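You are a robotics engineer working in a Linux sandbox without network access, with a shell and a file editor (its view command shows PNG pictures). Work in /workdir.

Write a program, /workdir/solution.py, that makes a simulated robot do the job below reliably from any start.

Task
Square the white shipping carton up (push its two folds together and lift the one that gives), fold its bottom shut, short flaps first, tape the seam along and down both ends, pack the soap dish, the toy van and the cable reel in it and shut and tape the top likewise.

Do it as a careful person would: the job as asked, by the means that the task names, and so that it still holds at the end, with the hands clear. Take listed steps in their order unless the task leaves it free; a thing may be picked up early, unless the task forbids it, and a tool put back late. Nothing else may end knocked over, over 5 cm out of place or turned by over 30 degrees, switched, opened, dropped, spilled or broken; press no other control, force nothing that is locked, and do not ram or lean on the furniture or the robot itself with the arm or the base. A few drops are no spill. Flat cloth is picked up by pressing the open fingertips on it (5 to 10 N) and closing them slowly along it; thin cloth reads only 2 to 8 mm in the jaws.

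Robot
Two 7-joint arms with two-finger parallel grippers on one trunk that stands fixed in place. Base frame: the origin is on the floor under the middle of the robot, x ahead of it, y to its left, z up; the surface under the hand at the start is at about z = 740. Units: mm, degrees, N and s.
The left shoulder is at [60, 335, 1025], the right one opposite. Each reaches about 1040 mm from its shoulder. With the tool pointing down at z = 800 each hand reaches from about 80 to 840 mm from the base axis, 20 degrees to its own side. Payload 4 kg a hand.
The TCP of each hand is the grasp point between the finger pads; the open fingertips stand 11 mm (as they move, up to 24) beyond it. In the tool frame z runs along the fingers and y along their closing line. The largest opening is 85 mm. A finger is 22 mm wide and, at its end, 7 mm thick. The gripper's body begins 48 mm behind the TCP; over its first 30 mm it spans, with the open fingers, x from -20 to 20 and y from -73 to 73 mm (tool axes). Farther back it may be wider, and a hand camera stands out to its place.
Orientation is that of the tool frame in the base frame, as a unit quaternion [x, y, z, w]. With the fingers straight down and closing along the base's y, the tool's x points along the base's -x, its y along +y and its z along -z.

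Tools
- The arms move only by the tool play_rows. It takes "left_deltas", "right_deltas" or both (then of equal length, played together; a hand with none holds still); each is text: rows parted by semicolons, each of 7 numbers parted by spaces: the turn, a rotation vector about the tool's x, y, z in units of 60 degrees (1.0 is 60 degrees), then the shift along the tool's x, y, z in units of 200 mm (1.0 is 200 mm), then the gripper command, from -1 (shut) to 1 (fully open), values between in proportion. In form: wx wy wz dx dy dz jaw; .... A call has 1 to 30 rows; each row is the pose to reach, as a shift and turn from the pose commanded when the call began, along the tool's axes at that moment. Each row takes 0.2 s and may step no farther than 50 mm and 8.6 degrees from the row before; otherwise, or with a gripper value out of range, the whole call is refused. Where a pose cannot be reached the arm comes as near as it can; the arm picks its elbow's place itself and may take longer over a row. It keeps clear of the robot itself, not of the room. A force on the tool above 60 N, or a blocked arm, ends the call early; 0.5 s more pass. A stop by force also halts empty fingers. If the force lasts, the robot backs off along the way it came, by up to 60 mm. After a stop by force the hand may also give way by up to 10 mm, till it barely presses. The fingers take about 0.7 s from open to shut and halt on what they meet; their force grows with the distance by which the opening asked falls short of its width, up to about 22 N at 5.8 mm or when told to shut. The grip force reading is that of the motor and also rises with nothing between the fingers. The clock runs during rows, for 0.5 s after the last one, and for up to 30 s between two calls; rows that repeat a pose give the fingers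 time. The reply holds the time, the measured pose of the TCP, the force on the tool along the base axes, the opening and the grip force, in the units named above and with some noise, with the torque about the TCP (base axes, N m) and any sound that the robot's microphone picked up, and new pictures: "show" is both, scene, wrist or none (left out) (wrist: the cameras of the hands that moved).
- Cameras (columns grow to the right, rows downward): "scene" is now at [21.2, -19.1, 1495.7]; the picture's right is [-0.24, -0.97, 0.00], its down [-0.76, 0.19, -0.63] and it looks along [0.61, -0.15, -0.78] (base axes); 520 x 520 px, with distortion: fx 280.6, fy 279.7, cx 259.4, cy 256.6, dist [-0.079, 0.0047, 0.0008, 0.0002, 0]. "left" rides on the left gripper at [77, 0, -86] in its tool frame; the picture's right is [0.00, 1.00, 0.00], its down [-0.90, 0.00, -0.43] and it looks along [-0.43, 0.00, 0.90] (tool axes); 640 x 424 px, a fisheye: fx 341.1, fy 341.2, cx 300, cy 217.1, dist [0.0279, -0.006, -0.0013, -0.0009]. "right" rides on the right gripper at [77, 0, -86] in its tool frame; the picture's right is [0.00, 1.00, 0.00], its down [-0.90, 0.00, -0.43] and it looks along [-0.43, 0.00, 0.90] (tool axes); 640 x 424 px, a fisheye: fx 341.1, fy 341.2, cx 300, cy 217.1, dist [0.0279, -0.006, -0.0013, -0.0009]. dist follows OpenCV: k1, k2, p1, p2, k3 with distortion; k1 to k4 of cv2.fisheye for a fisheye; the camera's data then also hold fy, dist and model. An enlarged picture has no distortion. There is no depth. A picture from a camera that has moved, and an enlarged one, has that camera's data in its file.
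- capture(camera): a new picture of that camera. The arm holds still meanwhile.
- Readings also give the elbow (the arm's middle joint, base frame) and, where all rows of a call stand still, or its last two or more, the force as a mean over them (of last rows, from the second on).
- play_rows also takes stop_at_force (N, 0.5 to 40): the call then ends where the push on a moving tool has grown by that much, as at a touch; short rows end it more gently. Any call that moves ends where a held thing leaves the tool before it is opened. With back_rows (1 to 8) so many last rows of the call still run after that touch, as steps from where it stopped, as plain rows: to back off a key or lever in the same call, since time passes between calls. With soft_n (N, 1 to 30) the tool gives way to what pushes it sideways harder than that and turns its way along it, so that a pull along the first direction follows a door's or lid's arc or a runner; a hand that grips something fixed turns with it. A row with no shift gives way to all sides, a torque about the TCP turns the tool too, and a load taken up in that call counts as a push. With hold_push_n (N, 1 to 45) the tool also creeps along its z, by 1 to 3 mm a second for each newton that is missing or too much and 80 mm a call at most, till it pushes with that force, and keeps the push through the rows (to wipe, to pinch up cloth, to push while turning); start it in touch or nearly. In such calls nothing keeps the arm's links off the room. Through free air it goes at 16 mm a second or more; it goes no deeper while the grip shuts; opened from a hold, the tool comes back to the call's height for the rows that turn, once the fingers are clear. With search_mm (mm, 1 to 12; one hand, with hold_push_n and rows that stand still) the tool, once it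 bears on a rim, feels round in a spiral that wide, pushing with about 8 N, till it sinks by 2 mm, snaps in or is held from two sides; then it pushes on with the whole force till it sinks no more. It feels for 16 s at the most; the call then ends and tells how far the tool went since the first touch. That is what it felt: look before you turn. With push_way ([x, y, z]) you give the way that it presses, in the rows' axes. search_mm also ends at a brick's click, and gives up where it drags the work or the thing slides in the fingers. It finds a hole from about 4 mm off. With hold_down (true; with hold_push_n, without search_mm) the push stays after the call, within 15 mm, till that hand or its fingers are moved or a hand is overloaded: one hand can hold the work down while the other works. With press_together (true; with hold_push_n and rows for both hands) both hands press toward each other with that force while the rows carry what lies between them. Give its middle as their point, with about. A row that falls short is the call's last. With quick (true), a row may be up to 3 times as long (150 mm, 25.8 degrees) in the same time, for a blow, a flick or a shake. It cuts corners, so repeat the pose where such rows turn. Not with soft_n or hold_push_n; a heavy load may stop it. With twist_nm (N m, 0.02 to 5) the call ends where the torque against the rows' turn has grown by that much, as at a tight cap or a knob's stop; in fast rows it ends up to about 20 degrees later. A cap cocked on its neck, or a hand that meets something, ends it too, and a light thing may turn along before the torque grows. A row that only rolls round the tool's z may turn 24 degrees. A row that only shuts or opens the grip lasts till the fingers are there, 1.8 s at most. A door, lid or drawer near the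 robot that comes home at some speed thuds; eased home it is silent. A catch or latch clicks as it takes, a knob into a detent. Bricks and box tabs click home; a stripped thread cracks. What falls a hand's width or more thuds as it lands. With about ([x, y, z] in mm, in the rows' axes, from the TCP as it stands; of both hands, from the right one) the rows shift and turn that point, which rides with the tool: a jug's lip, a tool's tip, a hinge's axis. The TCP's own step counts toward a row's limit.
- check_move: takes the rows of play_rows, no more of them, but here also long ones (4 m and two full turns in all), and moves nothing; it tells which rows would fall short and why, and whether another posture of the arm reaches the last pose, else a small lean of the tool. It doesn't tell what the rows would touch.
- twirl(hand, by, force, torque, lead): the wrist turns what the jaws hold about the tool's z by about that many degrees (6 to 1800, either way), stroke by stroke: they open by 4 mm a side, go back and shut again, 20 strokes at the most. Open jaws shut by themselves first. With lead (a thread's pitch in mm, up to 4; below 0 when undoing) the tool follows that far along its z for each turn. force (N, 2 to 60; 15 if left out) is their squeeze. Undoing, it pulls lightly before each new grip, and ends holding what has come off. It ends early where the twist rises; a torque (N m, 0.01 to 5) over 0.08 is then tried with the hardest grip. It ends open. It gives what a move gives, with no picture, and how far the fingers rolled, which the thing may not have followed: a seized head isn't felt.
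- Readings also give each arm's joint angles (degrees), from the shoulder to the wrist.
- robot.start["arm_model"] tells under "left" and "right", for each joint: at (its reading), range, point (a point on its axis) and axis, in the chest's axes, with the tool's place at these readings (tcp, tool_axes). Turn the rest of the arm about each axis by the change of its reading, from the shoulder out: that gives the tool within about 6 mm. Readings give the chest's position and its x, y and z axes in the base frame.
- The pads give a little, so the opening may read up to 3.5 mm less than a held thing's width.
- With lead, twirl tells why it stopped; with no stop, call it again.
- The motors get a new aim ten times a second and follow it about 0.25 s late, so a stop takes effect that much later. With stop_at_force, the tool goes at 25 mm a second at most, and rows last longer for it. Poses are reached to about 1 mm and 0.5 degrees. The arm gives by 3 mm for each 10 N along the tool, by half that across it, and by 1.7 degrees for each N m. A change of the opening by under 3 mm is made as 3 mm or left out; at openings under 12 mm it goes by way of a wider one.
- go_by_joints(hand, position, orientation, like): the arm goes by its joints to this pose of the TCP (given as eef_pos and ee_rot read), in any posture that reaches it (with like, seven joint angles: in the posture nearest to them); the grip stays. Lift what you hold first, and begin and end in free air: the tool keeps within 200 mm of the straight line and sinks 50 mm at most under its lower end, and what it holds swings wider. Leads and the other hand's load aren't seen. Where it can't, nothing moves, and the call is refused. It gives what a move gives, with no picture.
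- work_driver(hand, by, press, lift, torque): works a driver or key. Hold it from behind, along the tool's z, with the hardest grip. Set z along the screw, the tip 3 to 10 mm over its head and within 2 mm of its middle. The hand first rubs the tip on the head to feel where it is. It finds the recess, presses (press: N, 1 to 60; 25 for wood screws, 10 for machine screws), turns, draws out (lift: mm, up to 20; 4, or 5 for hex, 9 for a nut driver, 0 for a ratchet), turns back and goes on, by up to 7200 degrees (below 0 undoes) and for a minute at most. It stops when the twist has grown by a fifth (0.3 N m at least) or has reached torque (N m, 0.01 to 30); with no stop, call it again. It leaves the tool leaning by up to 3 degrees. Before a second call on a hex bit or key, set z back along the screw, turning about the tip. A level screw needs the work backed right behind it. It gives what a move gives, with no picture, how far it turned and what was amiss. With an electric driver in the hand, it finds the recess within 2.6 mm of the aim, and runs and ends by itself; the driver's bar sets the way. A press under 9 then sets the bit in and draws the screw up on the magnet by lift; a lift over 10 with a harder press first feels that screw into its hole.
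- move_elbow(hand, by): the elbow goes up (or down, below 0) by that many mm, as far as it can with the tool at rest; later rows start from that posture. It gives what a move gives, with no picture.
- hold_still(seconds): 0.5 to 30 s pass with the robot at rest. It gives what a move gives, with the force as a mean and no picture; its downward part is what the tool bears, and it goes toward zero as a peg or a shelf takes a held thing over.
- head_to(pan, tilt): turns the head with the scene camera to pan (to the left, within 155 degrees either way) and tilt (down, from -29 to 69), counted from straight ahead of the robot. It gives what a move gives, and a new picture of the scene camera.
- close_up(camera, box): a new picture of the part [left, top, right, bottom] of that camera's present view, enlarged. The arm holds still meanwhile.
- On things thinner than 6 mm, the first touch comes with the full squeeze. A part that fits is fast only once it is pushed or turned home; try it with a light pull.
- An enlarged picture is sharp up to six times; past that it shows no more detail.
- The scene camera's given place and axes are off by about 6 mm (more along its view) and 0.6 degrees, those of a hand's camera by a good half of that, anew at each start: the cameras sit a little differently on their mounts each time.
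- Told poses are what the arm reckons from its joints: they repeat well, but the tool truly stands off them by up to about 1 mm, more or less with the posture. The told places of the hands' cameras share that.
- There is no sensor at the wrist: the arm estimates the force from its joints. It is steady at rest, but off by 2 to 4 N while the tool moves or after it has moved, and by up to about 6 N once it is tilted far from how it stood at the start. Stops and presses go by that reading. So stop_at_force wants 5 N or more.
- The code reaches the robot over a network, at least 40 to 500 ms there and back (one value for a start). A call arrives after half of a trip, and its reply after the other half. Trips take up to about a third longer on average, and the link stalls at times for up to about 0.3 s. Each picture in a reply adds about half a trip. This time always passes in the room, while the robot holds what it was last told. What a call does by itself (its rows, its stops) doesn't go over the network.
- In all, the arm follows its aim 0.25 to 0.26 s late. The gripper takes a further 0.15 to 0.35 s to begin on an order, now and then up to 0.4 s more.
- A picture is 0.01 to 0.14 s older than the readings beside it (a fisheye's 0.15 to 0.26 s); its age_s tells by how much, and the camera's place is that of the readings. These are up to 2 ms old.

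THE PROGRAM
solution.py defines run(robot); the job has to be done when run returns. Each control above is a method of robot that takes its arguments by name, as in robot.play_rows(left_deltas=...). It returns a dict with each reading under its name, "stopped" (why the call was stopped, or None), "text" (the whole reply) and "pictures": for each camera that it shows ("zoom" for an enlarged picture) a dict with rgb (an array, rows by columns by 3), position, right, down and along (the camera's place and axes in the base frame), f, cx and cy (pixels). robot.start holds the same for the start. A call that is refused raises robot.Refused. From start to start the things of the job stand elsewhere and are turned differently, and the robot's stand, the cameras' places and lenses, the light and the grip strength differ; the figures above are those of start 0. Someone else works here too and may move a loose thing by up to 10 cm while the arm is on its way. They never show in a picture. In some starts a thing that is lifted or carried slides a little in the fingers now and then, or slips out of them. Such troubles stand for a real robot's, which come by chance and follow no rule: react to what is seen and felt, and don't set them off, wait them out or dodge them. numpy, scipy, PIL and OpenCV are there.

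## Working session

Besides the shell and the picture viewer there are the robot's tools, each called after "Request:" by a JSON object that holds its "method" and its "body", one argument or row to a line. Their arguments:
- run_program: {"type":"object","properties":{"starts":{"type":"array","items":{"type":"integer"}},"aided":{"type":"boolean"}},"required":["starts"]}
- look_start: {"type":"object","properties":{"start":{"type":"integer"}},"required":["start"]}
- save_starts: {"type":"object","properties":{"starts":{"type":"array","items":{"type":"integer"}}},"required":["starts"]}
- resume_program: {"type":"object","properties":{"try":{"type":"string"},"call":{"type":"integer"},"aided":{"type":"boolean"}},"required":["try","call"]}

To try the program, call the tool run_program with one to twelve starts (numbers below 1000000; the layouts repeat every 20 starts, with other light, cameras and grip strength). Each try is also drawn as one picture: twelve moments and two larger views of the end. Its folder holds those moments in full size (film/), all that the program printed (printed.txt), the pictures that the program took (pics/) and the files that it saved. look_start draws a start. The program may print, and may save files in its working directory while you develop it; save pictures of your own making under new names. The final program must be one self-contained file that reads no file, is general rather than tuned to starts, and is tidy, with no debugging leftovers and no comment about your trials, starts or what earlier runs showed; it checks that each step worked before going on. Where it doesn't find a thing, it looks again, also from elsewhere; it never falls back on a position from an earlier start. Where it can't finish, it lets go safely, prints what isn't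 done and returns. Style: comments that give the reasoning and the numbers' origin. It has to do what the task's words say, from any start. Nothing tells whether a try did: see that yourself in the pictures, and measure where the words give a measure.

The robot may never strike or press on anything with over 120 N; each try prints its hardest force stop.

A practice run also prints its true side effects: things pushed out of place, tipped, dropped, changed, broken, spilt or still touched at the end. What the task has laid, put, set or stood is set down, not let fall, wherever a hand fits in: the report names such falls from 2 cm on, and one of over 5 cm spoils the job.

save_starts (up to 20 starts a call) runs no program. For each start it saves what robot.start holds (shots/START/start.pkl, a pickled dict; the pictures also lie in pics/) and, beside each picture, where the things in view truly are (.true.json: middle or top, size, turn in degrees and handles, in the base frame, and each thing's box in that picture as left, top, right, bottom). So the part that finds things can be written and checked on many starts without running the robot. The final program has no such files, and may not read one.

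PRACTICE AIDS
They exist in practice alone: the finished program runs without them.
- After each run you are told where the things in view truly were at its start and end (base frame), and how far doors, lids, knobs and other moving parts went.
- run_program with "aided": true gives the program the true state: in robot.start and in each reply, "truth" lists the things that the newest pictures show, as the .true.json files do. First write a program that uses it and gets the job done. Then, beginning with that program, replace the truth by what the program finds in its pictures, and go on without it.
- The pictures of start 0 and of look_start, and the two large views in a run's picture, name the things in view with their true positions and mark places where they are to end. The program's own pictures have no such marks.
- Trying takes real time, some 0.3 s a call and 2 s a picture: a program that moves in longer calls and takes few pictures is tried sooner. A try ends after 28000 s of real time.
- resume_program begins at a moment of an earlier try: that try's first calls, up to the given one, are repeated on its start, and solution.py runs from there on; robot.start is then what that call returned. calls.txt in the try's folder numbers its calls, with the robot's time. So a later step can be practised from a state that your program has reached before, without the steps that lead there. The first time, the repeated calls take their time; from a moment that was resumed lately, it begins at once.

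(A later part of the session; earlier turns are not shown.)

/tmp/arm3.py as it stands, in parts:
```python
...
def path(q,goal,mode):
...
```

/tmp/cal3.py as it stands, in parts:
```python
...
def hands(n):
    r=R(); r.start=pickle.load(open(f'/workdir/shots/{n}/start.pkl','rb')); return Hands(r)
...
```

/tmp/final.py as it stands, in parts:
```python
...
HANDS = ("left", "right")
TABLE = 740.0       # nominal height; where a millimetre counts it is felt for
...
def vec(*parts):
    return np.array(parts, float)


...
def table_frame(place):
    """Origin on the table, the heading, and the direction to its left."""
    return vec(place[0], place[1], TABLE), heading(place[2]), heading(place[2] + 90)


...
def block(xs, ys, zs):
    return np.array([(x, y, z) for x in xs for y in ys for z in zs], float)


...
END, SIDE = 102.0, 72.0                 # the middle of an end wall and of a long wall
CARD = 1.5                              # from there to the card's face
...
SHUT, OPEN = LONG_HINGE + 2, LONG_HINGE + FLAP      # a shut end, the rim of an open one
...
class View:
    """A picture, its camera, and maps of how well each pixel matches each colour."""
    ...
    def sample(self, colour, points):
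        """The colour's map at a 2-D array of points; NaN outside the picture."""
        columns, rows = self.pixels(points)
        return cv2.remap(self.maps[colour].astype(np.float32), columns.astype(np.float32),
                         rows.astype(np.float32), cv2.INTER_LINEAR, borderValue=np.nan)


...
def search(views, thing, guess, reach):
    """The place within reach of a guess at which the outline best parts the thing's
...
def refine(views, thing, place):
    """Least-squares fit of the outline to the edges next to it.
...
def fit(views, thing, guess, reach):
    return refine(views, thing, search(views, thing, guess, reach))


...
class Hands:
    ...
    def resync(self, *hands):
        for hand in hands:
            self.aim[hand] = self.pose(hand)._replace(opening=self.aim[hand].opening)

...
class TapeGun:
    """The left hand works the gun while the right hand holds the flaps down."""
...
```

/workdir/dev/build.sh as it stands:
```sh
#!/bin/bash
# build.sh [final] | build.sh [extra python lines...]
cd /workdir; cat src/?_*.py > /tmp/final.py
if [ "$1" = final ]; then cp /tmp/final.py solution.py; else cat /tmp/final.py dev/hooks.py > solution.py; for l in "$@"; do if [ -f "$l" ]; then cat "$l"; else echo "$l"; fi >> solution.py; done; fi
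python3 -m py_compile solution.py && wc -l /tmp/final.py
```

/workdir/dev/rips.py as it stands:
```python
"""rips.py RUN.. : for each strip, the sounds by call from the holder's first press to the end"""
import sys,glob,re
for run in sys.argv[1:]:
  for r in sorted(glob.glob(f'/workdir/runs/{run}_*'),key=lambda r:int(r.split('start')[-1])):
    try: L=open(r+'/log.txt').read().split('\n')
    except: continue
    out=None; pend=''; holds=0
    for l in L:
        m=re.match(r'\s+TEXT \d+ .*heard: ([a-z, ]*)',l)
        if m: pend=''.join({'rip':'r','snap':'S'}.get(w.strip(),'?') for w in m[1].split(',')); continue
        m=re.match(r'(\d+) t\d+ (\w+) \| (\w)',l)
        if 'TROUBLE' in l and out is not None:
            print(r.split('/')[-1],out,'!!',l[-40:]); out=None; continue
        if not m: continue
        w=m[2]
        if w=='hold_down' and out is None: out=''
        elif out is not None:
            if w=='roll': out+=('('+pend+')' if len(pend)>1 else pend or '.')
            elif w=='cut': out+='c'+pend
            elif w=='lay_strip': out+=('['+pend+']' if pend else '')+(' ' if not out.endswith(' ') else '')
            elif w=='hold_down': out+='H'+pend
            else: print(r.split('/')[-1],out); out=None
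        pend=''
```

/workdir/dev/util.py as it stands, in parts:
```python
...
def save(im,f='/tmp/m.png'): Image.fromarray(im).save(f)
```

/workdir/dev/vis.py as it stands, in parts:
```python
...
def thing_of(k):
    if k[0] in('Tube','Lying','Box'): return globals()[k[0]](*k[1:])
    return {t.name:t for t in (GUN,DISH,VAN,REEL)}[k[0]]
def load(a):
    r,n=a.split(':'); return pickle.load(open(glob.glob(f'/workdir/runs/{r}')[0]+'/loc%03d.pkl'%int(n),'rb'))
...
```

Request:
{"method": "run_program", "body": {
  "starts": [118,120,127,128],
  "aided": true
}}

```text
start 118: the program ran to its end; ended at 913 s after 431 calls; force stops 0; side effects: none; picture: runs/062_start118/film.png
truly, at the start (base frame, mm): soap dish middle [522.0, -303.0, 760.0], turned 94.0 degrees; white shipping carton inside top [375.0, 133.0, 813.0], turned -102.0 degrees; toy van middle [607.0, -297.0, 767.0], turned 94.0 degrees; cable reel middle [681.0, -292.0, 764.0], turned 94.0 degrees; white shipping carton left top flap middle [505.0, 136.0, 748.0], turned to 0.0 degrees (shut 90.0, open 0.0); white shipping carton left wall middle [425.0, 153.0, 748.0], turned to 2.0 degrees (shut 90.0, open 0.0); white shipping carton front top flap middle [503.0, 106.0, 742.0], turned to 0.0 degrees (shut 90.0, open 0.0); blue tape gun middle [476.0, 334.0, 769.0], turned -4.0 degrees; picking board middle [607.0, -297.0, 744.0], turned 94.0 degrees; white shipping carton left bottom flap middle [344.0, 170.0, 748.0], turned to 0.0 degrees (shut 90.0, open 0.0); carton leaflet middle [738.0, 22.0, 873.0], turned -87.0 degrees; white shipping carton front bottom flap middle [334.0, 142.0, 742.0], turned to 0.0 degrees (shut 90.0, open 0.0); white shipping carton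 right top flap middle [464.0, -60.0, 744.0], turned to -0.0 degrees (shut 90.0, open 0.0); white shipping carton back top flap middle [474.0, -31.0, 751.0], turned to 0.0 degrees (shut 90.0, open 0.0); white shipping carton back wall middle [389.0, -13.0, 751.0], turned to 178.0 degrees (shut 90.0, open 0.0); white shipping carton right wall middle [383.0, -43.0, 744.0], turned to 2.0 degrees (shut 90.0, open 0.0)
truly, at the end (base frame, mm): white shipping carton middle [462.0, 12.0, 792.0], turned -138.0 degrees; blue tape gun middle [480.0, 334.0, 769.0], turned -4.0 degrees; white shipping carton left top flap middle [463.0, 106.0, 839.0], turned to 90.0 degrees (shut 90.0, open 0.0); white shipping carton back top flap middle [386.0, 88.0, 843.0], turned to 90.3 degrees (shut 90.0, open 0.0)
truly, parts that move: white shipping carton left top flap turns from 90 (shut) to 0 (open) degrees: 0 at the start, -0.2 to 147.4 on the way, 90 at the end; white shipping carton left wall turns from 90 (shut) to 0 (open) degrees: 2 at the start, 2 to 135 on the way, 87.2 at the end; white shipping carton front top flap turns from 90 (shut) to 0 (open) degrees: 0 at the start, -75.8 to 90.4 on the way, 90.3 at the end; white shipping carton left bottom flap turns from 90 (shut) to 0 (open) degrees: 0 at the start, 0 to 149.6 on the way, 89.7 at the end; white shipping carton front bottom flap turns from 90 (shut) to 0 (open) degrees: 0 at the start, 0 to 90.3 on the way, 90.2 at the end; white shipping carton right top flap turns from 90 (shut) to 0 (open) degrees: -0 at the start, -0.5 to 148.3 on the way, 90.2 at the end; white shipping carton back top flap turns from 90 (shut) to 0 (open) degrees: 0 at the start, -74.6 to 90.3 on the way, 90.3 at the end; white shipping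 carton back wall turns from 90 (shut) to 0 (open) degrees: 178 at the start, 45 to 178 on the way, 92.8 at the end
END t913

start 120: the program ran to its end; ended at 925 s after 433 calls; force stops 0; side effects: none; picture: runs/062_start120/film.png
truly, at the start (base frame, mm): soap dish middle [538.0, -370.0, 760.0], turned -170.0 degrees; white shipping carton inside top [429.0, 131.0, 813.0], turned -89.0 degrees; toy van middle [523.0, -286.0, 767.0], turned -170.0 degrees; cable reel middle [509.0, -212.0, 764.0], turned -170.0 degrees; white shipping carton left wall middle [473.0, 162.0, 748.0], turned to 2.0 degrees (shut 90.0, open 0.0); white shipping carton left bottom flap middle [391.0, 160.0, 748.0], turned to 0.0 degrees (shut 90.0, open 0.0); white shipping carton front bottom flap middle [387.0, 130.0, 742.0], turned to 0.0 degrees (shut 90.0, open 0.0); white shipping carton left top flap middle [555.0, 164.0, 748.0], turned to 0.0 degrees (shut 90.0, open 0.0); picking board middle [523.0, -286.0, 744.0], turned -170.0 degrees; white shipping carton front top flap middle [560.0, 134.0, 742.0], turned to 0.0 degrees (shut 90.0, open 0.0); white shipping carton back wall middle [476.0, -8.0, 751.0], turned to 178.0 degrees (shut 90.0, open 0.0); white shipping carton back bottom flap middle [390.0, -10.0, 751.0], turned to 0.0 degrees (shut 90.0, open 0.0); white shipping carton back top flap middle [563.0, -6.0, 751.0], turned to 0.0 degrees (shut 90.0, open 0.0); blue tape gun middle [516.0, 356.0, 769.0], turned 11.0 degrees
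truly, at the end (base frame, mm): white shipping carton middle [471.0, 11.0, 792.0], turned -138.0 degrees; blue tape gun middle [522.0, 359.0, 769.0], turned 11.0 degrees; white shipping carton left top flap middle [472.0, 105.0, 839.0], turned to 90.0 degrees (shut 90.0, open 0.0); white shipping carton back top flap middle [395.0, 87.0, 843.0], turned to 90.3 degrees (shut 90.0, open 0.0); picking board middle [523.0, -286.0, 744.0], turned -170.0 degrees
truly, parts that move: white shipping carton left wall turns from 90 (shut) to 0 (open) degrees: 2 at the start, 2 to 135 on the way, 87.2 at the end; white shipping carton left bottom flap turns from 90 (shut) to 0 (open) degrees: 0 at the start, 0 to 146.7 on the way, 89.7 at the end; white shipping carton front bottom flap turns from 90 (shut) to 0 (open) degrees: 0 at the start, 0 to 90.4 on the way, 90.2 at the end; white shipping carton left top flap turns from 90 (shut) to 0 (open) degrees: 0 at the start, -0.3 to 148.9 on the way, 90 at the end; white shipping carton front top flap turns from 90 (shut) to 0 (open) degrees: 0 at the start, -75.2 to 90.4 on the way, 90.3 at the end; white shipping carton back wall turns from 90 (shut) to 0 (open) degrees: 178 at the start, 45 to 178 on the way, 92.8 at the end; white shipping carton back bottom flap turns from 90 (shut) to 0 (open) degrees: 0 at the start, 0 to 90.5 on the way, 90 at the end; white shipping carton back top flap turns from 90 (shut) to 0 (open) degrees: 0 at the start, -74.5 to 90.3 on the way, 90.3 at the end
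END t924

start 127: the program ran to its end; ended at 899 s after 415 calls; force stops 0; side effects: none; picture: runs/062_start127/film.png
truly, at the start (base frame, mm): soap dish middle [660.0, -284.0, 760.0], turned -122.0 degrees; white shipping carton inside top [370.0, 229.0, 813.0], turned -97.0 degrees; toy van middle [588.0, -240.0, 767.0], turned -122.0 degrees; cable reel middle [524.0, -200.0, 764.0], turned -122.0 degrees; white shipping carton left top flap middle [500.0, 243.0, 748.0], turned to 0.0 degrees (shut 90.0, open 0.0); white shipping carton front top flap middle [500.0, 212.0, 742.0], turned to 0.0 degrees (shut 90.0, open 0.0); white shipping carton left wall middle [418.0, 253.0, 748.0], turned to 2.0 degrees (shut 90.0, open 0.0); white shipping carton left bottom flap middle [337.0, 263.0, 748.0], turned to 0.0 degrees (shut 90.0, open 0.0); white shipping carton back top flap middle [483.0, 74.0, 751.0], turned to 0.0 degrees (shut 90.0, open 0.0); carton leaflet middle [729.0, 163.0, 873.0], turned -89.0 degrees; white shipping carton front bottom flap middle [329.0, 234.0, 742.0], turned to 0.0 degrees (shut 90.0, open 0.0); picking board middle [588.0, -240.0, 744.0], turned -122.0 degrees; white shipping carton back wall middle [397.0, 84.0, 751.0], turned to 178.0 degrees (shut 90.0, open 0.0); white shipping carton right top flap middle [475.0, 44.0, 744.0], turned to -0.0 degrees (shut 90.0, open 0.0); white shipping carton right wall middle [394.0, 54.0, 744.0], turned to 2.0 degrees (shut 90.0, open 0.0); white shipping carton back bottom flap middle [312.0, 95.0, 751.0], turned to 0.0 degrees (shut 90.0, open 0.0)
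truly, at the end (base frame, mm): white shipping carton middle [462.0, 10.0, 792.0], turned -138.0 degrees; blue tape gun middle [498.0, 488.0, 769.0], turned 6.0 degrees; white shipping carton left top flap middle [463.0, 106.0, 839.0], turned to 90.5 degrees (shut 90.0, open 0.0); white shipping carton back top flap middle [387.0, 88.0, 843.0], turned to 90.4 degrees (shut 90.0, open 0.0)
truly, parts that move: white shipping carton left top flap turns from 90 (shut) to 0 (open) degrees: 0 at the start, -1.1 to 145.1 on the way, 90.5 at the end; white shipping carton front top flap turns from 90 (shut) to 0 (open) degrees: 0 at the start, -76.2 to 90.4 on the way, 90.4 at the end; white shipping carton left wall turns from 90 (shut) to 0 (open) degrees: 2 at the start, 2 to 135 on the way, 88.2 at the end; white shipping carton left bottom flap turns from 90 (shut) to 0 (open) degrees: 0 at the start, 0 to 155.3 on the way, 89.7 at the end; white shipping carton back top flap turns from 90 (shut) to 0 (open) degrees: 0 at the start, -74.4 to 90.4 on the way, 90.4 at the end; white shipping carton front bottom flap turns from 90 (shut) to 0 (open) degrees: 0 at the start, 0 to 90.5 on the way, 90.2 at the end; white shipping carton back wall turns from 90 (shut) to 0 (open) degrees: 178 at the start, 45 to 178 on the way, 91.8 at the end; white shipping carton right top flap turns from 90 (shut) to 0 (open) degrees: -0 at the start, -0.3 to 153.3 on the way, 92.7 at the end
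END t898

start 128: the program ran to its end; ended at 971 s after 455 calls; force stops 0; side effects: none; picture: runs/062_start128/film.png
truly, at the start (base frame, mm): soap dish middle [432.0, -409.0, 760.0], turned -170.0 degrees; white shipping carton inside top [395.0, 110.0, 813.0], turned -90.0 degrees; toy van middle [416.0, -326.0, 767.0], turned -170.0 degrees; cable reel middle [403.0, -252.0, 764.0], turned -170.0 degrees; white shipping carton left wall middle [440.0, 140.0, 748.0], turned to 2.0 degrees (shut 90.0, open 0.0); white shipping carton left bottom flap middle [358.0, 140.0, 748.0], turned to 0.0 degrees (shut 90.0, open 0.0); white shipping carton left top flap middle [522.0, 140.0, 748.0], turned to 0.0 degrees (shut 90.0, open 0.0); white shipping carton front bottom flap middle [354.0, 110.0, 742.0], turned to 0.0 degrees (shut 90.0, open 0.0); white shipping carton front top flap middle [526.0, 110.0, 742.0], turned to 0.0 degrees (shut 90.0, open 0.0); blue tape gun middle [489.0, 361.0, 769.0], turned 0.0 degrees; white shipping carton back wall middle [440.0, -30.0, 751.0], turned to 178.0 degrees (shut 90.0, open 0.0); white shipping carton back bottom flap middle [354.0, -30.0, 751.0], turned to 0.0 degrees (shut 90.0, open 0.0); picking board middle [416.0, -326.0, 744.0], turned -170.0 degrees; white shipping carton back top flap middle [526.0, -30.0, 751.0], turned to 0.0 degrees (shut 90.0, open 0.0); carton leaflet middle [750.0, 50.0, 873.0], turned -90.0 degrees
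truly, at the end (base frame, mm): white shipping carton middle [462.0, 8.0, 792.0], turned -139.0 degrees; blue tape gun middle [494.0, 365.0, 769.0], turned 1.0 degrees; picking board middle [416.0, -326.0, 744.0], turned -170.0 degrees; white shipping carton left top flap middle [464.0, 103.0, 839.0], turned to 90.4 degrees (shut 90.0, open 0.0); white shipping carton back top flap middle [388.0, 87.0, 843.0], turned to 90.3 degrees (shut 90.0, open 0.0)
truly, parts that move: white shipping carton left wall turns from 90 (shut) to 0 (open) degrees: 2 at the start, 2 to 135 on the way, 88.4 at the end; white shipping carton left bottom flap turns from 90 (shut) to 0 (open) degrees: 0 at the start, 0 to 158.7 on the way, 89.7 at the end; white shipping carton left top flap turns from 90 (shut) to 0 (open) degrees: 0 at the start, 0 to 149.4 on the way, 90.4 at the end; white shipping carton front bottom flap turns from 90 (shut) to 0 (open) degrees: 0 at the start, 0 to 90.4 on the way, 90.2 at the end; white shipping carton front top flap turns from 90 (shut) to 0 (open) degrees: 0 at the start, -75.6 to 90.4 on the way, 90.4 at the end; white shipping carton back wall turns from 90 (shut) to 0 (open) degrees: 178 at the start, 45 to 178 on the way, 91.6 at the end; white shipping carton back bottom flap turns from 90 (shut) to 0 (open) degrees: 0 at the start, 0 to 90.4 on the way, 90 at the end; white shipping carton back top flap turns from 90 (shut) to 0 (open) degrees: 0 at the start, -73.1 to 90.4 on the way, 90.3 at the end
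Trouble: the walls stand at 79 degrees
END t971
```

```bash
cd /workdir && ls runs | tail -5; python3 dev/rips.py 062; cat dev/res.py; ls runs/061_start120 runs/061_start120/pics | head -30; grep -n -B1 -A1 head_to runs/061_start120/calls.txt | grep head_to
```

```text
061_start128
062_start118
062_start120
062_start127
062_start128
062_start118  ......rrr .......rrrr (rr)rrrr Hr .......rrrccS 
062_start118  ........rrr ........rrrr (rr)rrrr Hr ........rrrcSr[S] 
062_start120  ............r. ...rrrr r(rr)rrr Hr .............rrrccS 
062_start120  ......rr.r ....rrrr[r] rrrrr Hr .........rrrcSr[S] 
062_start127  ......rrr ....rrrr (rr)rrrr Hr ........rrrccS 
062_start127  ....r...rr .....rrrr (rr)rrr(rr) Hr .........rrrcSrSrSrSr[S] 
062_start128  ......rrr ......rrrr (rr)rrrr Hr[r] ......rrrccS 
062_start128  ..........r.......r .......rrrr rr(rr)rr Hr .........rrrccS 
import sys,pickle,base64,glob
run=glob.glob(f'/workdir/runs/{sys.argv[1]}')[0]; n=int(sys.argv[2])
d=pickle.load(open(f'{run}/state{n:02d}.pkl','rb'))
print('RESUME=%r'%base64.b64encode(pickle.dumps(d[:2])).decode()); print(d[2],file=sys.stderr)
runs/061_start120:
calls.txt
film
film.png
pics
printed.txt
solution.py

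runs/061_start120/pics:
000_left.json
000_left.png
000_right.json
000_right.png
000_scene.json
000_scene.png
009_scene.json
009_scene.png
011_scene.json
011_scene.png
013_scene.json
013_scene.png
015_scene.json
015_scene.png
017_scene.json
017_scene.png
019_scene.json
019_scene.png
023_left.json
023_left.png
024_right.json
7:7 14.1 s head_to
13:13 22.3 s head_to
38:38 89.7 s head_to
99:99 255.6 s head_to
340:340 760.6 s head_to
433:433 948.8 s head_to
525:525 1137.1 s head_to
618:618 1331.7 s head_to
713:713 1526.5 s head_to
807:807 1720.3 s head_to
900:900 1914.4 s head_to
995:995 2107.5 s head_to
```

```bash
cd /workdir && sed -n 290,345p runs/061_start120/calls.txt | tr '\n' ';'; echo; ls runs/061_start120/pics/*.png | sed 's/.*\///' | sort -n | tr '\n' ' '; cat runs/061_start120/pics/000_left.json
```

```text
290 626.1 s play_rows;291 628.3 s play_rows;292 629.7 s hold_still;293 630.0 s capture;294 630.5 s capture;295 633.6 s play_rows;296 635.0 s hold_still;297 635.3 s capture;298 635.8 s capture;299 641.8 s play_rows;300 658.6 s hold_still;301 661.8 s play_rows;302 668.1 s play_rows;303 669.4 s hold_still;304 669.7 s capture;305 670.3 s capture;306 672.2 s play_rows;307 674.1 s play_rows;308 680.1 s play_rows;309 684.5 s play_rows;310 685.8 s hold_still;311 686.2 s capture;312 686.7 s capture;313 689.9 s play_rows;314 690.9 s play_rows;315 692.0 s play_rows;316 694.8 s play_rows;317 705.6 s hold_still;318 708.3 s play_rows;319 712.5 s play_rows;320 713.6 s play_rows;321 714.9 s go_by_joints;322 716.3 s go_by_joints;323 717.7 s go_by_joints;324 719.2 s go_by_joints;325 720.2 s play_rows;326 721.6 s go_by_joints;327 723.2 s go_by_joints;328 724.6 s go_by_joints;329 730.5 s play_rows;330 731.8 s hold_still;331 732.1 s capture;332 734.0 s play_rows;333 742.5 s play_rows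;334 744.1 s play_rows;335 745.4 s hold_still;336 748.3 s play_rows;337 755.2 s play_rows;338 758.3 s play_rows;339 759.3 s play_rows;340 760.6 s head_to;341 762.1 s hold_still;342 762.4 s capture;343 768.7 s play_rows;344 772.4 s play_rows;345 773.7 s hold_still;
000_left.png 000_right.png 000_scene.png 009_scene.png 011_scene.png 013_scene.png 015_scene.png 017_scene.png 019_scene.png 023_left.png 024_right.png 049_scene.png 051_scene.png 055_left.png 056_right.png 064_left.png 065_right.png 073_left.png 074_right.png 078_left.png 079_right.png 088_left.png 089_right.png 096_left.png 097_right.png 114_left.png 125_scene.png 127_scene.png 131_right.png 219_left.png 220_right.png 224_left.png 225_right.png 231_left.png 232_right.png 239_left.png 240_right.png 243_left.png 244_right.png 251_left.png 252_right.png 255_left.png 256_right.png 265_right.png 275_left.png 276_right.png 284_left.png 285_right.png 289_right.png 299_left.png 300_right.png 311_left.png 312_right.png 316_right.png 326_left.png 327_right.png 335_left.png 336_right.png 339_left.png 340_right.png 347_left.png 348_right.png 354_left.png 355_right.png 376_left.png 385_scene.png 387_scene.png 391_right.png 467_left.png 468_right.png 472_left.png 482_scene.png 484_scene.png 488_right.png 562_left.png 563_right.png 567_left.png 577_scene.png 579_scene.png 583_right.png 658_left.png 659_right.png 663_left.png 672_scene.png 674_scene.png 678_right.png 755_left.png 756_right.png 760_left.png 769_scene.png 771_scene.png 775_right.png 850_left.png 851_right.png 855_left.png 865_scene.png 867_scene.png 871_right.png 945_left.png 946_right.png 950_left.png 960_scene.png 962_scene.png 966_right.png 1042_left.png 1043_right.png 1047_left.png 1056_scene.png 1058_scene.png 1062_right.png 1134_left.png 1135_right.png {"position":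 [364.3, 131.6, 1189.5], "right": [-0.0005, 1.0, 0.0008], "down": [0.9026, 0.0002, 0.4305], "along": [0.4305, 0.0009, -0.9026], "f": 341.1, "cx": 300.0, "cy": 217.1, "fy": 341.2, "dist": [0.0279, -0.006, -0.0013, -0.0009], "model": "fisheye", "age_s": 0.165}
```

```bash
cd /workdir && python3 - <<'EOF'
from PIL import Image, ImageDraw
fs=['061_start120/pics/467_left','061_start120/pics/468_right','061_start120/pics/562_left','061_start120/pics/563_right','061_start120/pics/391_right','061_start120/pics/1134_left']
W=Image.new('RGB',(640*3,424*2))
for k,f in enumerate(fs):
    im=Image.open('runs/'+f+'.png').convert('RGB'); ImageDraw.Draw(im).text((2,2),f,fill=(255,0,255)); W.paste(im,(k%3*640,k//3*424))
W.save('/tmp/m.png')
EOF
```

```text
(no output)
```

View /tmp/m.png

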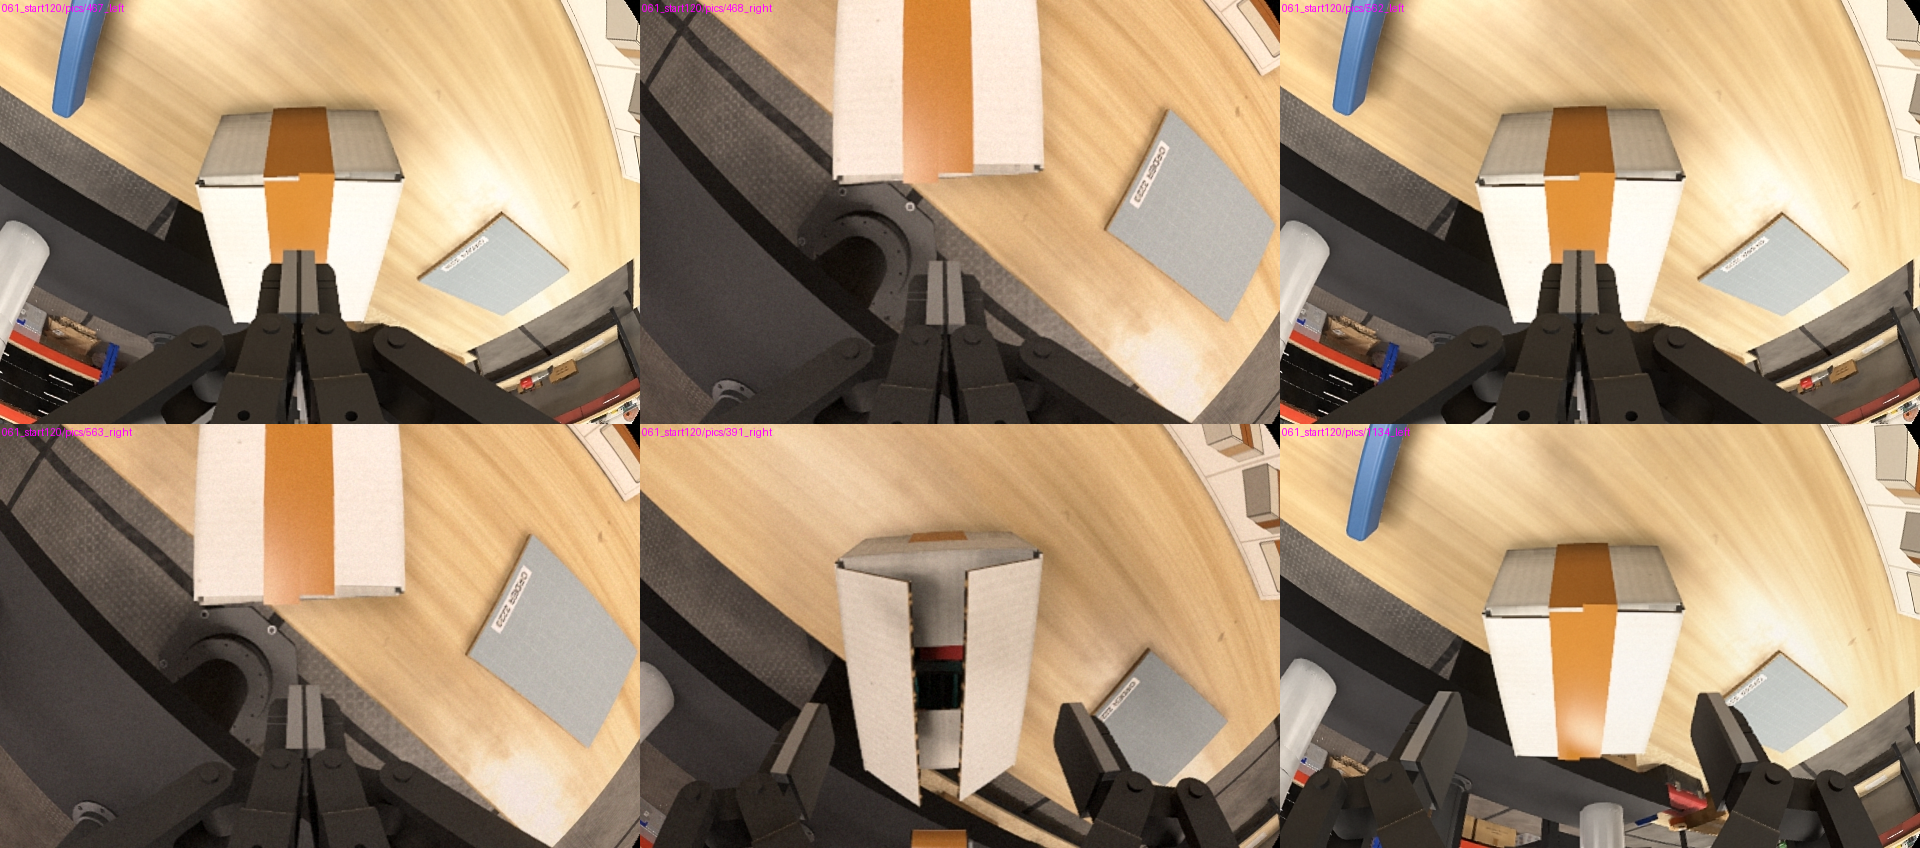

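```bash
cd /workdir && cat > /tmp/lim.py <<'EOF'
_lay = TapeGun.lay_strip; NS = [0]
def lay_strip(self):
    NS[0] += 1
    if NS[0] > 2: raise RuntimeError('enough strips')
    return _lay(self)
TapeGun.lay_strip = lay_strip
def CUSTOM(job, steps):
    job.hands.resync(*HANDS); return steps
EOF
dev/build.sh "$(python3 dev/res.py 062_start120 14)" /tmp/lim.py; awk '/== 13/,/== 14/' runs/062_start120/log.txt | cut -c1-120 | tail -5
```

```text
1714 /tmp/final.py
326 t698 fold_long_flaps | L p[378 107 914] e[-0.9 1.1 -0.2] F[0.5 4.1 0.2] M[-0.2 0.4 -0.1] w0 q[14 12 -19 125 -2 26 -1
327 t701 fold_long_flaps | L p[398 85 873] e[-0.2 -0.0 3.0] F[-0.9 2.5 6.6] M[-0.1 0.2 0.0] w0 q[15 20 -19 131 -4 6 -136
329 t714 fold_long_flaps | L p[360 126 936] e[-0.8 0.1 0.2] F[0.6 -0.3 1.0] M[-0.1 0.1 0.1] w0 q[10 6 -20 128 -9 28 -131
-- done 13 call 330 t714 bbf=90 btf=51 fbf=90 ftf=52 lbf=90 ltf=90 lw=87 rbf=90 rtf=90 
== 14 tape the top714.2
```

Request:
{"method": "resume_program", "body": {
  "try": "061_start120",
  "call": 318,
  "aided": true
}}

```text
start 120: the program ran to its end; ended at 1105 s after 194 calls; force stops 0; side effects: none; picture: runs/063_start120/film.png
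truly, at the start (base frame, mm): soap dish middle [538.0, -370.0, 760.0], turned -170.0 degrees; white shipping carton inside top [429.0, 131.0, 813.0], turned -89.0 degrees; toy van middle [523.0, -286.0, 767.0], turned -170.0 degrees; cable reel middle [509.0, -212.0, 764.0], turned -170.0 degrees; white shipping carton left wall middle [473.0, 162.0, 748.0], turned to 2.0 degrees (shut 90.0, open 0.0); white shipping carton left bottom flap middle [391.0, 160.0, 748.0], turned to 0.0 degrees (shut 90.0, open 0.0); white shipping carton front bottom flap middle [387.0, 130.0, 742.0], turned to 0.0 degrees (shut 90.0, open 0.0); white shipping carton left top flap middle [555.0, 164.0, 748.0], turned to 0.0 degrees (shut 90.0, open 0.0); picking board middle [523.0, -286.0, 744.0], turned -170.0 degrees; white shipping carton front top flap middle [560.0, 134.0, 742.0], turned to 0.0 degrees (shut 90.0, open 0.0); white shipping carton back wall middle [476.0, -8.0, 751.0], turned to 178.0 degrees (shut 90.0, open 0.0); white shipping carton back bottom flap middle [390.0, -10.0, 751.0], turned to 0.0 degrees (shut 90.0, open 0.0); white shipping carton back top flap middle [563.0, -6.0, 751.0], turned to 0.0 degrees (shut 90.0, open 0.0); blue tape gun middle [516.0, 356.0, 769.0], turned 11.0 degrees
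truly, at the end (base frame, mm): white shipping carton middle [472.0, 12.0, 792.0], turned -138.0 degrees; blue tape gun middle [525.0, 360.0, 769.0], turned 11.0 degrees; white shipping carton left top flap middle [473.0, 106.0, 839.0], turned to 90.1 degrees (shut 90.0, open 0.0); white shipping carton back top flap middle [396.0, 88.0, 843.0], turned to 90.3 degrees (shut 90.0, open 0.0); picking board middle [523.0, -286.0, 744.0], turned -170.0 degrees
truly, parts that move: white shipping carton left wall turns from 90 (shut) to 0 (open) degrees: 2 at the start, 2 to 135 on the way, 87.3 at the end; white shipping carton left bottom flap turns from 90 (shut) to 0 (open) degrees: 0 at the start, 0 to 149.3 on the way, 89.7 at the end; white shipping carton front bottom flap turns from 90 (shut) to 0 (open) degrees: 0 at the start, 0 to 90.4 on the way, 90.2 at the end; white shipping carton left top flap turns from 90 (shut) to 0 (open) degrees: 0 at the start, -1 to 147.8 on the way, 90.1 at the end; white shipping carton front top flap turns from 90 (shut) to 0 (open) degrees: 0 at the start, -75.3 to 90.4 on the way, 90.3 at the end; white shipping carton back wall turns from 90 (shut) to 0 (open) degrees: 178 at the start, 45 to 178 on the way, 92.7 at the end; white shipping carton back bottom flap turns from 90 (shut) to 0 (open) degrees: 0 at the start, 0 to 90.4 on the way, 90.2 at the end; white shipping carton back top flap turns from 90 (shut) to 0 (open) degrees: 0 at the start, -73.9 to 90.3 on the way, 90.3 at the end
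Trouble: the tape tore on the way
END t1104
```

```bash
cd /workdir; python3 dev/rips.py 063; grep -v JOINTS runs/063_start120/log.txt | cut -c1-175 | awk '/TROUBLE/{print; exit} {print}'
```

```text
063_start120  .......(rSr)(Sr)r ...rrrr r(rr)rrr Hr ........rrrcSr[S]  !!  lay_strip:1413 the tape tore on the way
063_start120  .......rrr ...rrrr (rr)rrrr Hr[r] ........rrrcSr[S] 
CAL {'left': array([-0.8, -0.4, -0.6]), 'right': array([2.5, 4.6, 0.8]), 'scene': array([0., 0., 0.])}
== 14 tape the top
1 t712 travel | L p[391 392 1150] e[1.6 0.9 -0.3] F[2.3 0.7 -0.4] M[-0.3 0.2 0.1] w0 q[-6 5 5 82 0 95 4] | R p[387 -391 1151] e[-1.6 0.0 0.6] F[0.7 -1.8 -0.4] M[0.3 -0.1 0.2] 
2 t714 unwind | L p[390 391 1150] e[1.4 0.5 -0.2] F[2.1 0.5 -0.4] M[-0.3 0.2 0.1] w0 q[-5 5 5 82 0 95 4]
7 t720 unwind | R p[388 -390 1151] e[-1.4 0.5 0.5] F[0.6 -1.9 -0.4] M[0.3 -0.1 0.2] w0 q[-11 4 -2 83 1 95 3]
11 t731 travel | L p[474 330 962] e[-0.6 -0.3 -0.5] F[0.3 0.8 0.5] M[-0.3 0.1 0.1] w85 q[-39 31 -59 98 29 68 141]
  LOC 1 tape gun 1 guess [511 355 11] seen [514.9 355.9 10.9] 1.00 err [-4.1 -1.1 -0.1]
14 t734 travel | L p[479 331 962] e[-0.1 -0.5 0.2] F[0.1 0.4 -0.4] M[-0.2 0.1 0.0] w55 q[-39 31 -59 97 29 68 141]
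15 t743 come_down | L p[479 332 772] e[-0.0 -0.1 0.0] F[0.4 1.7 0.7] M[-0.3 -0.1 0.1] w55 q[-28 47 -42 111 48 42 126]
16 t745 grip | L p[479 332 772] e[-0.0 -0.1 -0.1] F[0.2 1.8 1.0] M[-0.2 -0.0 0.0] w22 q[-28 47 -42 111 48 41 126]
18 t749 fetch | L p[479 332 922] e[-0.1 0.0 0.1] F[1.0 0.9 -4.2] M[-0.3 0.4 -0.1] w22 q[-37 34 -56 101 32 63 139]
20 t759 travel | L p[380 120 1150] e[-0.5 0.4 -0.4] F[0.4 1.6 -3.8] M[-0.0 0.2 -0.0] w22 q[16 10 -21 76 3 94 -141]
21 t760 travel | R p[389 -391 1151] e[-0.2 0.0 0.3] F[1.4 -2.2 0.5] M[0.2 0.1 0.0] w0 q[-37 6 -31 82 4 95 0]
  GUN {'centre': [409.0, 79.0, 1121.0], 'yaw': -75.0, 'tilt': 37, 'handles': [[373.0, 147.0, 1177.0]]} model centre [407.8 81.8 1121.9] [406.8 85.8 1147.0]
  LOC 2 tape gun 1 guess [0 0 20 0] seen [10.3 3.2 36.3 -7.7] 0.87
25 t769 travel | L p[276 -75 1093] e[-0.2 0.3 -0.8] F[-0.8 2.9 -4.0] M[-0.3 0.0 -0.1] w22 q[-5 -13 -73 125 53 16 -68]
26 t773 travel | R p[471 106 989] e[0.1 0.4 0.8] F[0.0 -2.0 0.6] M[0.3 -0.3 0.0] w85 q[30 49 -44 52 31 88 -21]
  LOC 3 Box 53.5 90 50 1 guess [420 60 42] seen [419.3 62.7 42.3] 0.77 err [-2.3 0.9 0.3]
29 t778 hold_down | R p[472 106 862] e[1.0 0.6 9.5] F[-1.6 -3.4 14.3] M[0.2 -0.0 0.1] w63 q[29 55 -41 66 35 71 -26]
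30 t780 lay_strip | L p[272 -79 980] e[0.2 0.5 -0.8] F[1.2 0.9 -2.5] M[-0.1 0.3 -0.2] w22 q[-39 -39 -92 136 46 -18 -72]
31 t782 roll | L p[286 -66 983] e[-0.2 0.6 0.5] F[1.9 3.0 -3.2] M[-0.3 0.2 -0.5] w22 q[-41 -38 -90 138 47 -21 -69]
32 t783 roll | L p[287 -66 982] e[-0.1 -0.1 -0.5] F[2.1 3.1 -3.8] M[-0.4 0.2 -0.5] w22 q[-42 -38 -90 138 47 -21 -69]
33 t784 roll | L p[289 -65 983] e[-0.3 -0.5 0.3] F[1.9 2.7 -2.8] M[-0.4 0.2 -0.3] w22 q[-42 -38 -90 138 47 -22 -69]
34 t785 roll | L p[290 -64 983] e[-0.8 -0.5 -0.1] F[0.2 -0.2 -3.0] M[-0.2 0.3 -0.1] w22 q[-42 -38 -90 138 47 -22 -68]
35 t786 roll | L p[291 -62 983] e[-0.9 -0.9 0.5] F[-0.2 -1.2 -2.5] M[-0.5 0.6 -0.2] w22 q[-42 -37 -90 139 47 -23 -68]
36 t787 roll | L p[292 -62 983] e[-1.8 -1.5 -0.0] F[-0.7 -1.2 -2.2] M[-0.5 0.6 -0.2] w22 q[-43 -37 -90 139 47 -23 -68]
37 t788 roll | L p[293 -60 983] e[-1.6 -1.4 0.2] F[-1.6 -1.2 -2.7] M[-0.8 0.6 -0.2] w22 q[-43 -37 -90 139 47 -24 -68]
   TEXT 38 heard: rip, snap, rip
38 t789 roll | L p[295 -59 983] e[-1.7 -1.8 0.2] F[-1.5 -1.5 -2.6] M[-0.8 0.7 -0.2] w22 q[-44 -37 -90 139 47 -24 -67]
   TEXT 39 heard: snap, rip
39 t791 roll | L p[296 -57 1003] e[-1.5 -0.8 -0.2] F[-3.3 -2.0 -4.7] M[-0.8 0.5 -0.0] w22 q[-40 -33 -86 137 53 -19 -70]
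   TEXT 40 heard: rip
40 t792 roll | L p[296 -57 1022] e[-1.5 -0.7 -0.0] F[-2.4 -2.2 -4.8] M[-0.8 0.6 -0.0] w23 q[-34 -28 -85 135 55 -12 -71]
41 t796 lay_strip | L p[284 -69 1044] e[0.0 0.1 -0.6] F[1.2 0.6 -4.5] M[-0.2 -0.0 -0.1] w22 q[-28 -27 -89 130 56 6 -70]
42 t797 roll | L p[278 -74 1034] e[0.2 0.7 -0.2] F[0.7 0.9 -2.1] M[-0.1 0.5 -0.1] w22 q[-29 -30 -91 130 55 4 -71]
43 t798 roll | L p[278 -74 1033] e[-0.5 0.3 0.2] F[0.6 0.7 -3.3] M[-0.2 0.2 -0.1] w22 q[-29 -30 -91 130 55 3 -71]
44 t799 roll | L p[278 -74 1032] e[-0.1 -0.3 1.0] F[0.7 0.3 -0.7] M[-0.2 0.1 -0.1] w22 q[-30 -31 -91 130 55 3 -71]
   TEXT 45 heard: rip
45 t800 roll | L p[279 -73 1031] e[0.1 0.5 0.8] F[1.7 1.2 0.4] M[-0.0 0.1 -0.2] w22 q[-30 -31 -91 130 55 3 -71]
   TEXT 46 heard: rip
46 t802 roll | L p[294 -59 1030] e[-0.6 0.9 1.0] F[0.4 -0.4 0.3] M[0.1 -0.3 -0.1] w22 q[-31 -32 -87 132 56 -2 -69]
   TEXT 47 heard: rip
47 t804 roll | L p[308 -46 1029] e[-0.4 0.0 0.7] F[-0.4 0.3 1.7] M[0.0 -0.5 -0.1] w22 q[-33 -33 -84 134 56 -7 -67]
   TEXT 48 heard: rip
48 t805 roll | L p[323 -32 1030] e[-0.5 0.8 1.0] F[-0.4 1.5 0.1] M[-0.1 -0.2 -0.2] w22 q[-36 -33 -81 136 57 -12 -64]
49 t809 lay_strip | R p[458 -87 924] e[-0.2 -0.0 0.4] F[0.6 -1.4 -0.2] M[0.2 -0.0 0.1] w70 q[2 36 -48 92 29 64 -15]
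   TEXT 50 heard: rip
50 t811 roll | L p[363 4 1045] e[-0.5 0.6 0.3] F[1.5 1.7 -1.7] M[-0.2 -0.1 -0.1] w22 q[-37 -18 -72 136 65 -17 -62]
   TEXT 51 heard: rip, rip
51 t814 roll | L p[411 47 1055] e[-0.5 0.8 -0.0] F[1.5 2.5 0.4] M[-0.3 -0.1 -0.5] w22 q[-34 -4 -55 133 85 -25 -72]
   TEXT 52 heard: rip
52 t818 roll | L p[459 90 1056] e[-0.4 0.5 0.8] F[0.4 1.1 3.0] M[-0.3 0.1 -0.2] w22 q[-38 8 -47 126 101 -35 -83]
   TEXT 53 heard: rip
53 t820 roll | L p[506 132 1047] e[-0.5 0.1 1.7] F[0.4 1.0 6.2] M[-0.4 0.5 -0.1] w22 q[-40 22 -43 117 115 -43 -94]
   TEXT 54 heard: rip
54 t824 roll | L p[550 172 1029] e[-0.7 0.1 1.4] F[0.9 -0.4 5.9] M[-0.6 0.7 -0.2] w22 q[-39 34 -36 106 122 -53 -103]
55 t825 lay_strip | R p[368 13 923] e[-0.3 0.1 -0.3] F[1.4 -0.5 0.5] M[-0.1 0.1 0.2] w70 q[18 36 -47 93 29 64 -32]
56 t827 hold_down | R p[368 14 862] e[-0.2 0.6 9.5] F[-1.5 -4.5 20.8] M[0.1 0.0 0.3] w63 q[21 40 -43 98 33 55 -35]
   TEXT 57 heard: rip
57 t829 roll | L p[570 189 1025] e[-0.9 -0.5 1.3] F[1.3 1.4 4.7] M[-0.6 0.6 -0.4] w22 q[-39 37 -34 101 124 -56 -106]
58 t834 lay_strip | L p[633 246 964] e[0.1 0.4 -0.8] F[1.1 0.9 -2.0] M[0.3 -0.2 -0.2] w22 q[-37 57 -29 80 129 -70 -118]
59 t835 roll | L p[630 243 970] e[0.1 0.0 -0.2] F[2.3 1.7 -2.9] M[0.2 -0.1 -0.5] w22 q[-37 56 -30 81 129 -70 -118]
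60 t836 roll | L p[629 242 970] e[0.5 0.4 0.1] F[1.4 1.7 -3.1] M[-0.0 -0.2 -0.3] w22 q[-37 56 -30 81 129 -70 -118]
61 t837 roll | L p[627 241 969] e[-0.1 0.3 -0.7] F[1.6 1.8 -3.0] M[0.1 -0.2 -0.3] w22 q[-37 56 -30 82 129 -70 -117]
62 t838 roll | L p[626 239 970] e[0.3 0.1 0.3] F[1.4 1.8 -2.2] M[0.1 -0.2 -0.4] w22 q[-37 56 -30 82 129 -70 -117]
63 t839 roll | L p[624 238 970] e[-0.1 0.2 -0.1] F[1.1 2.5 -2.5] M[0.2 -0.3 -0.3] w22 q[-37 56 -30 83 128 -70 -117]
64 t840 roll | L p[623 237 970] e[0.7 0.4 -0.1] F[2.4 3.2 -2.8] M[0.2 -0.2 -0.3] w22 q[-37 56 -30 83 128 -69 -117]
65 t841 roll | L p[622 236 970] e[0.5 1.2 0.2] F[4.1 4.5 -3.0] M[0.2 -0.4 -0.4] w22 q[-37 55 -30 84 128 -69 -117]
66 t842 roll | L p[621 235 969] e[1.2 1.6 -0.4] F[4.8 4.3 -2.5] M[0.4 -0.4 -0.4] w22 q[-37 55 -30 84 128 -68 -116]
   TEXT 67 heard: rip
67 t843 roll | L p[619 235 970] e[0.9 2.3 0.2] F[5.6 4.7 -1.9] M[0.5 -0.4 -0.3] w22 q[-38 55 -30 85 128 -68 -116]
   TEXT 68 heard: rip
68 t845 roll | L p[618 234 952] e[1.4 2.8 -0.2] F[4.8 3.4 -2.9] M[0.5 -0.6 -0.2] w23 q[-38 57 -30 85 129 -67 -114]
   TEXT 69 heard: rip
69 t846 roll | L p[618 234 933] e[1.1 2.7 0.0] F[5.2 3.3 -2.5] M[0.5 -0.4 -0.4] w23 q[-37 59 -30 85 128 -66 -112]
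   TEXT 70 heard: snap, rip
70 t848 cut | L p[601 219 951] e[-0.1 1.5 -0.0] F[2.7 2.6 -3.0] M[0.3 -0.4 -0.3] w23 q[-38 52 -31 93 127 -59 -106]
   TEXT 71 heard: snap
71 t851 lay_strip | L p[577 195 1111] e[-0.4 -0.1 -0.4] F[1.2 1.8 -3.4] M[-0.1 -0.1 -0.2] w22 q[-40 24 -36 97 128 -56 -109]
72 t853 lay_strip | R p[368 13 944] e[0.2 -0.4 0.7] F[0.9 -1.3 0.7] M[0.1 0.1 -0.1] w70 q[18 34 -48 92 27 66 -30]
!! TROUBLE 72 attempt:1698 tape:1447 lay_strip:1817 lay_strip:1413 the tape tore on the way
```

```bash
cd /workdir && python3 dev/rips.py 048 049 050 053 056 060 062 063 > /tmp/rips.txt; python3 - <<'EOF'
import re,collections
rows=[l.rstrip('\n') for l in open('/tmp/rips.txt')]
last=None; T=collections.defaultdict(list)
for l in rows:
    p=l.split(); name=p[0]; n=0 if name!=last else n+1; last=name
    if len(p)<6: continue
    top = n>0 or name.startswith('063')
    dots=len(re.match(r'\.*',p[2])[0])
    T[(top,dots)].append(('S' in p[1], bool(re.search(r'S.*r',p[5])), p[1].count('r')))
for k in sorted(T): v=T[k]; print('top' if k[0] else 'bottom',k[1],'n',len(v),'first-wall snaps',sum(a for a,b,c in v),'last-wall snap+rip',sum(b for a,b,c in v),'rips<3',sum(c<3 for a,b,c in v))
EOF
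cat > /tmp/te.py <<'EOF'
import sys,re,os; sys.path.insert(0,'/workdir/dev')
from vis import *
R=pickle.load(open('/tmp/tp.pkl','rb'))
jobs=[j[0] for j,_ in R if 'done 5' in j[1]][::3]
for a in jobs:
    d=load(a); th=thing_of(d['thing']); vs=[View(p) for p in d['pics']]
    pl,sh=fit(vs,th,d['guess'],d['reach']); out=[]
    for v,side in zip(vs,(1,-1)):
        p=refine([v],th,pl)[0]
        o,al,ac=table_frame(p); c=vec(*p[:2],TABLE)+Z*th.centre
        zs=np.arange(-100,0.)
        E=np.median(v.sample('brown',np.array([c+block([side*(END+CARD)],(s,),SHUT+zs)@[al,ac,Z] for s in (-10,0,10)])),axis=0)
        out.append(zs[np.argmax(E>0.5)])
    print(a,out,end='; ')
EOF
python3 /tmp/te.py
```

```text
bottom 2 n 2 first-wall snaps 0 last-wall snap+rip 0 rips<3 2
bottom 3 n 2 first-wall snaps 0 last-wall snap+rip 0 rips<3 1
bottom 4 n 11 first-wall snaps 0 last-wall snap+rip 0 rips<3 1
bottom 5 n 26 first-wall snaps 0 last-wall snap+rip 0 rips<3 0
bottom 6 n 25 first-wall snaps 0 last-wall snap+rip 0 rips<3 2
bottom 7 n 9 first-wall snaps 0 last-wall snap+rip 0 rips<3 0
top 1 n 1 first-wall snaps 1 last-wall snap+rip 0 rips<3 0
top 3 n 2 first-wall snaps 1 last-wall snap+rip 2 rips<3 0
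top 4 n 6 first-wall snaps 0 last-wall snap+rip 1 rips<3 0
top 5 n 32 first-wall snaps 0 last-wall snap+rip 4 rips<3 2
top 6 n 18 first-wall snaps 0 last-wall snap+rip 2 rips<3 2
top 7 n 13 first-wall snaps 1 last-wall snap+rip 1 rips<3 2
top 8 n 2 first-wall snaps 0 last-wall snap+rip 1 rips<3 0
top 11 n 1 first-wall snaps 0 last-wall snap+rip 0 rips<3 1
top 15 n 1 first-wall snaps 0 last-wall snap+rip 0 rips<3 1
048_start22:19 [np.float64(-67.0), np.float64(-68.0)]; 048_start25:21 [np.float64(-68.0), np.float64(-68.0)]; 048_start30:19 [np.float64(-71.0), np.float64(-68.0)]; 048_start34:20 [np.float64(-69.0), np.float64(-65.0)]; 049_start46:19 [np.float64(-70.0), np.float64(-67.0)]; 049_start50:19 [np.float64(-67.0), np.float64(-69.0)]; 049_start56:20 [np.float64(-68.0), np.float64(-67.0)]; 049_start59:20 [np.float64(-66.0), np.float64(-69.0)]; 050_start63:21 [np.float64(-68.0), np.float64(-67.0)]; 050_start66:20 [np.float64(-69.0), np.float64(-68.0)]; 050_start69:19 [np.float64(-69.0), np.float64(-67.0)]; 053_start72:20 [np.float64(-69.0), np.float64(-70.0)]; 053_start75:19 [np.float64(-71.0), np.float64(-67.0)]; 053_start78:19 [np.float64(-66.0), np.float64(-67.0)]; 053_start81:20 [np.float64(-68.0), np.float64(-67.0)]; 056_start84:22 [np.float64(-71.0), np.float64(-69.0)]; 056_start87:33 [np.float64(-71.0), np.float64(-66.0)]; 056_start90:19 [np.float64(-70.0), np.float64(-68.0)]; 056_start93:19 [np.float64(-67.0), np.float64(-71.0)]; 060_start101:19 [np.float64(-71.0), np.float64(-68.0)]; 060_start109:20 [np.float64(-70.0), np.float64(-67.0)]; 060_start112:20 [np.float64(-67.0), np.float64(-67.0)]; 060_start115:20 [np.float64(-66.0), np.float64(-66.0)]; 
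```

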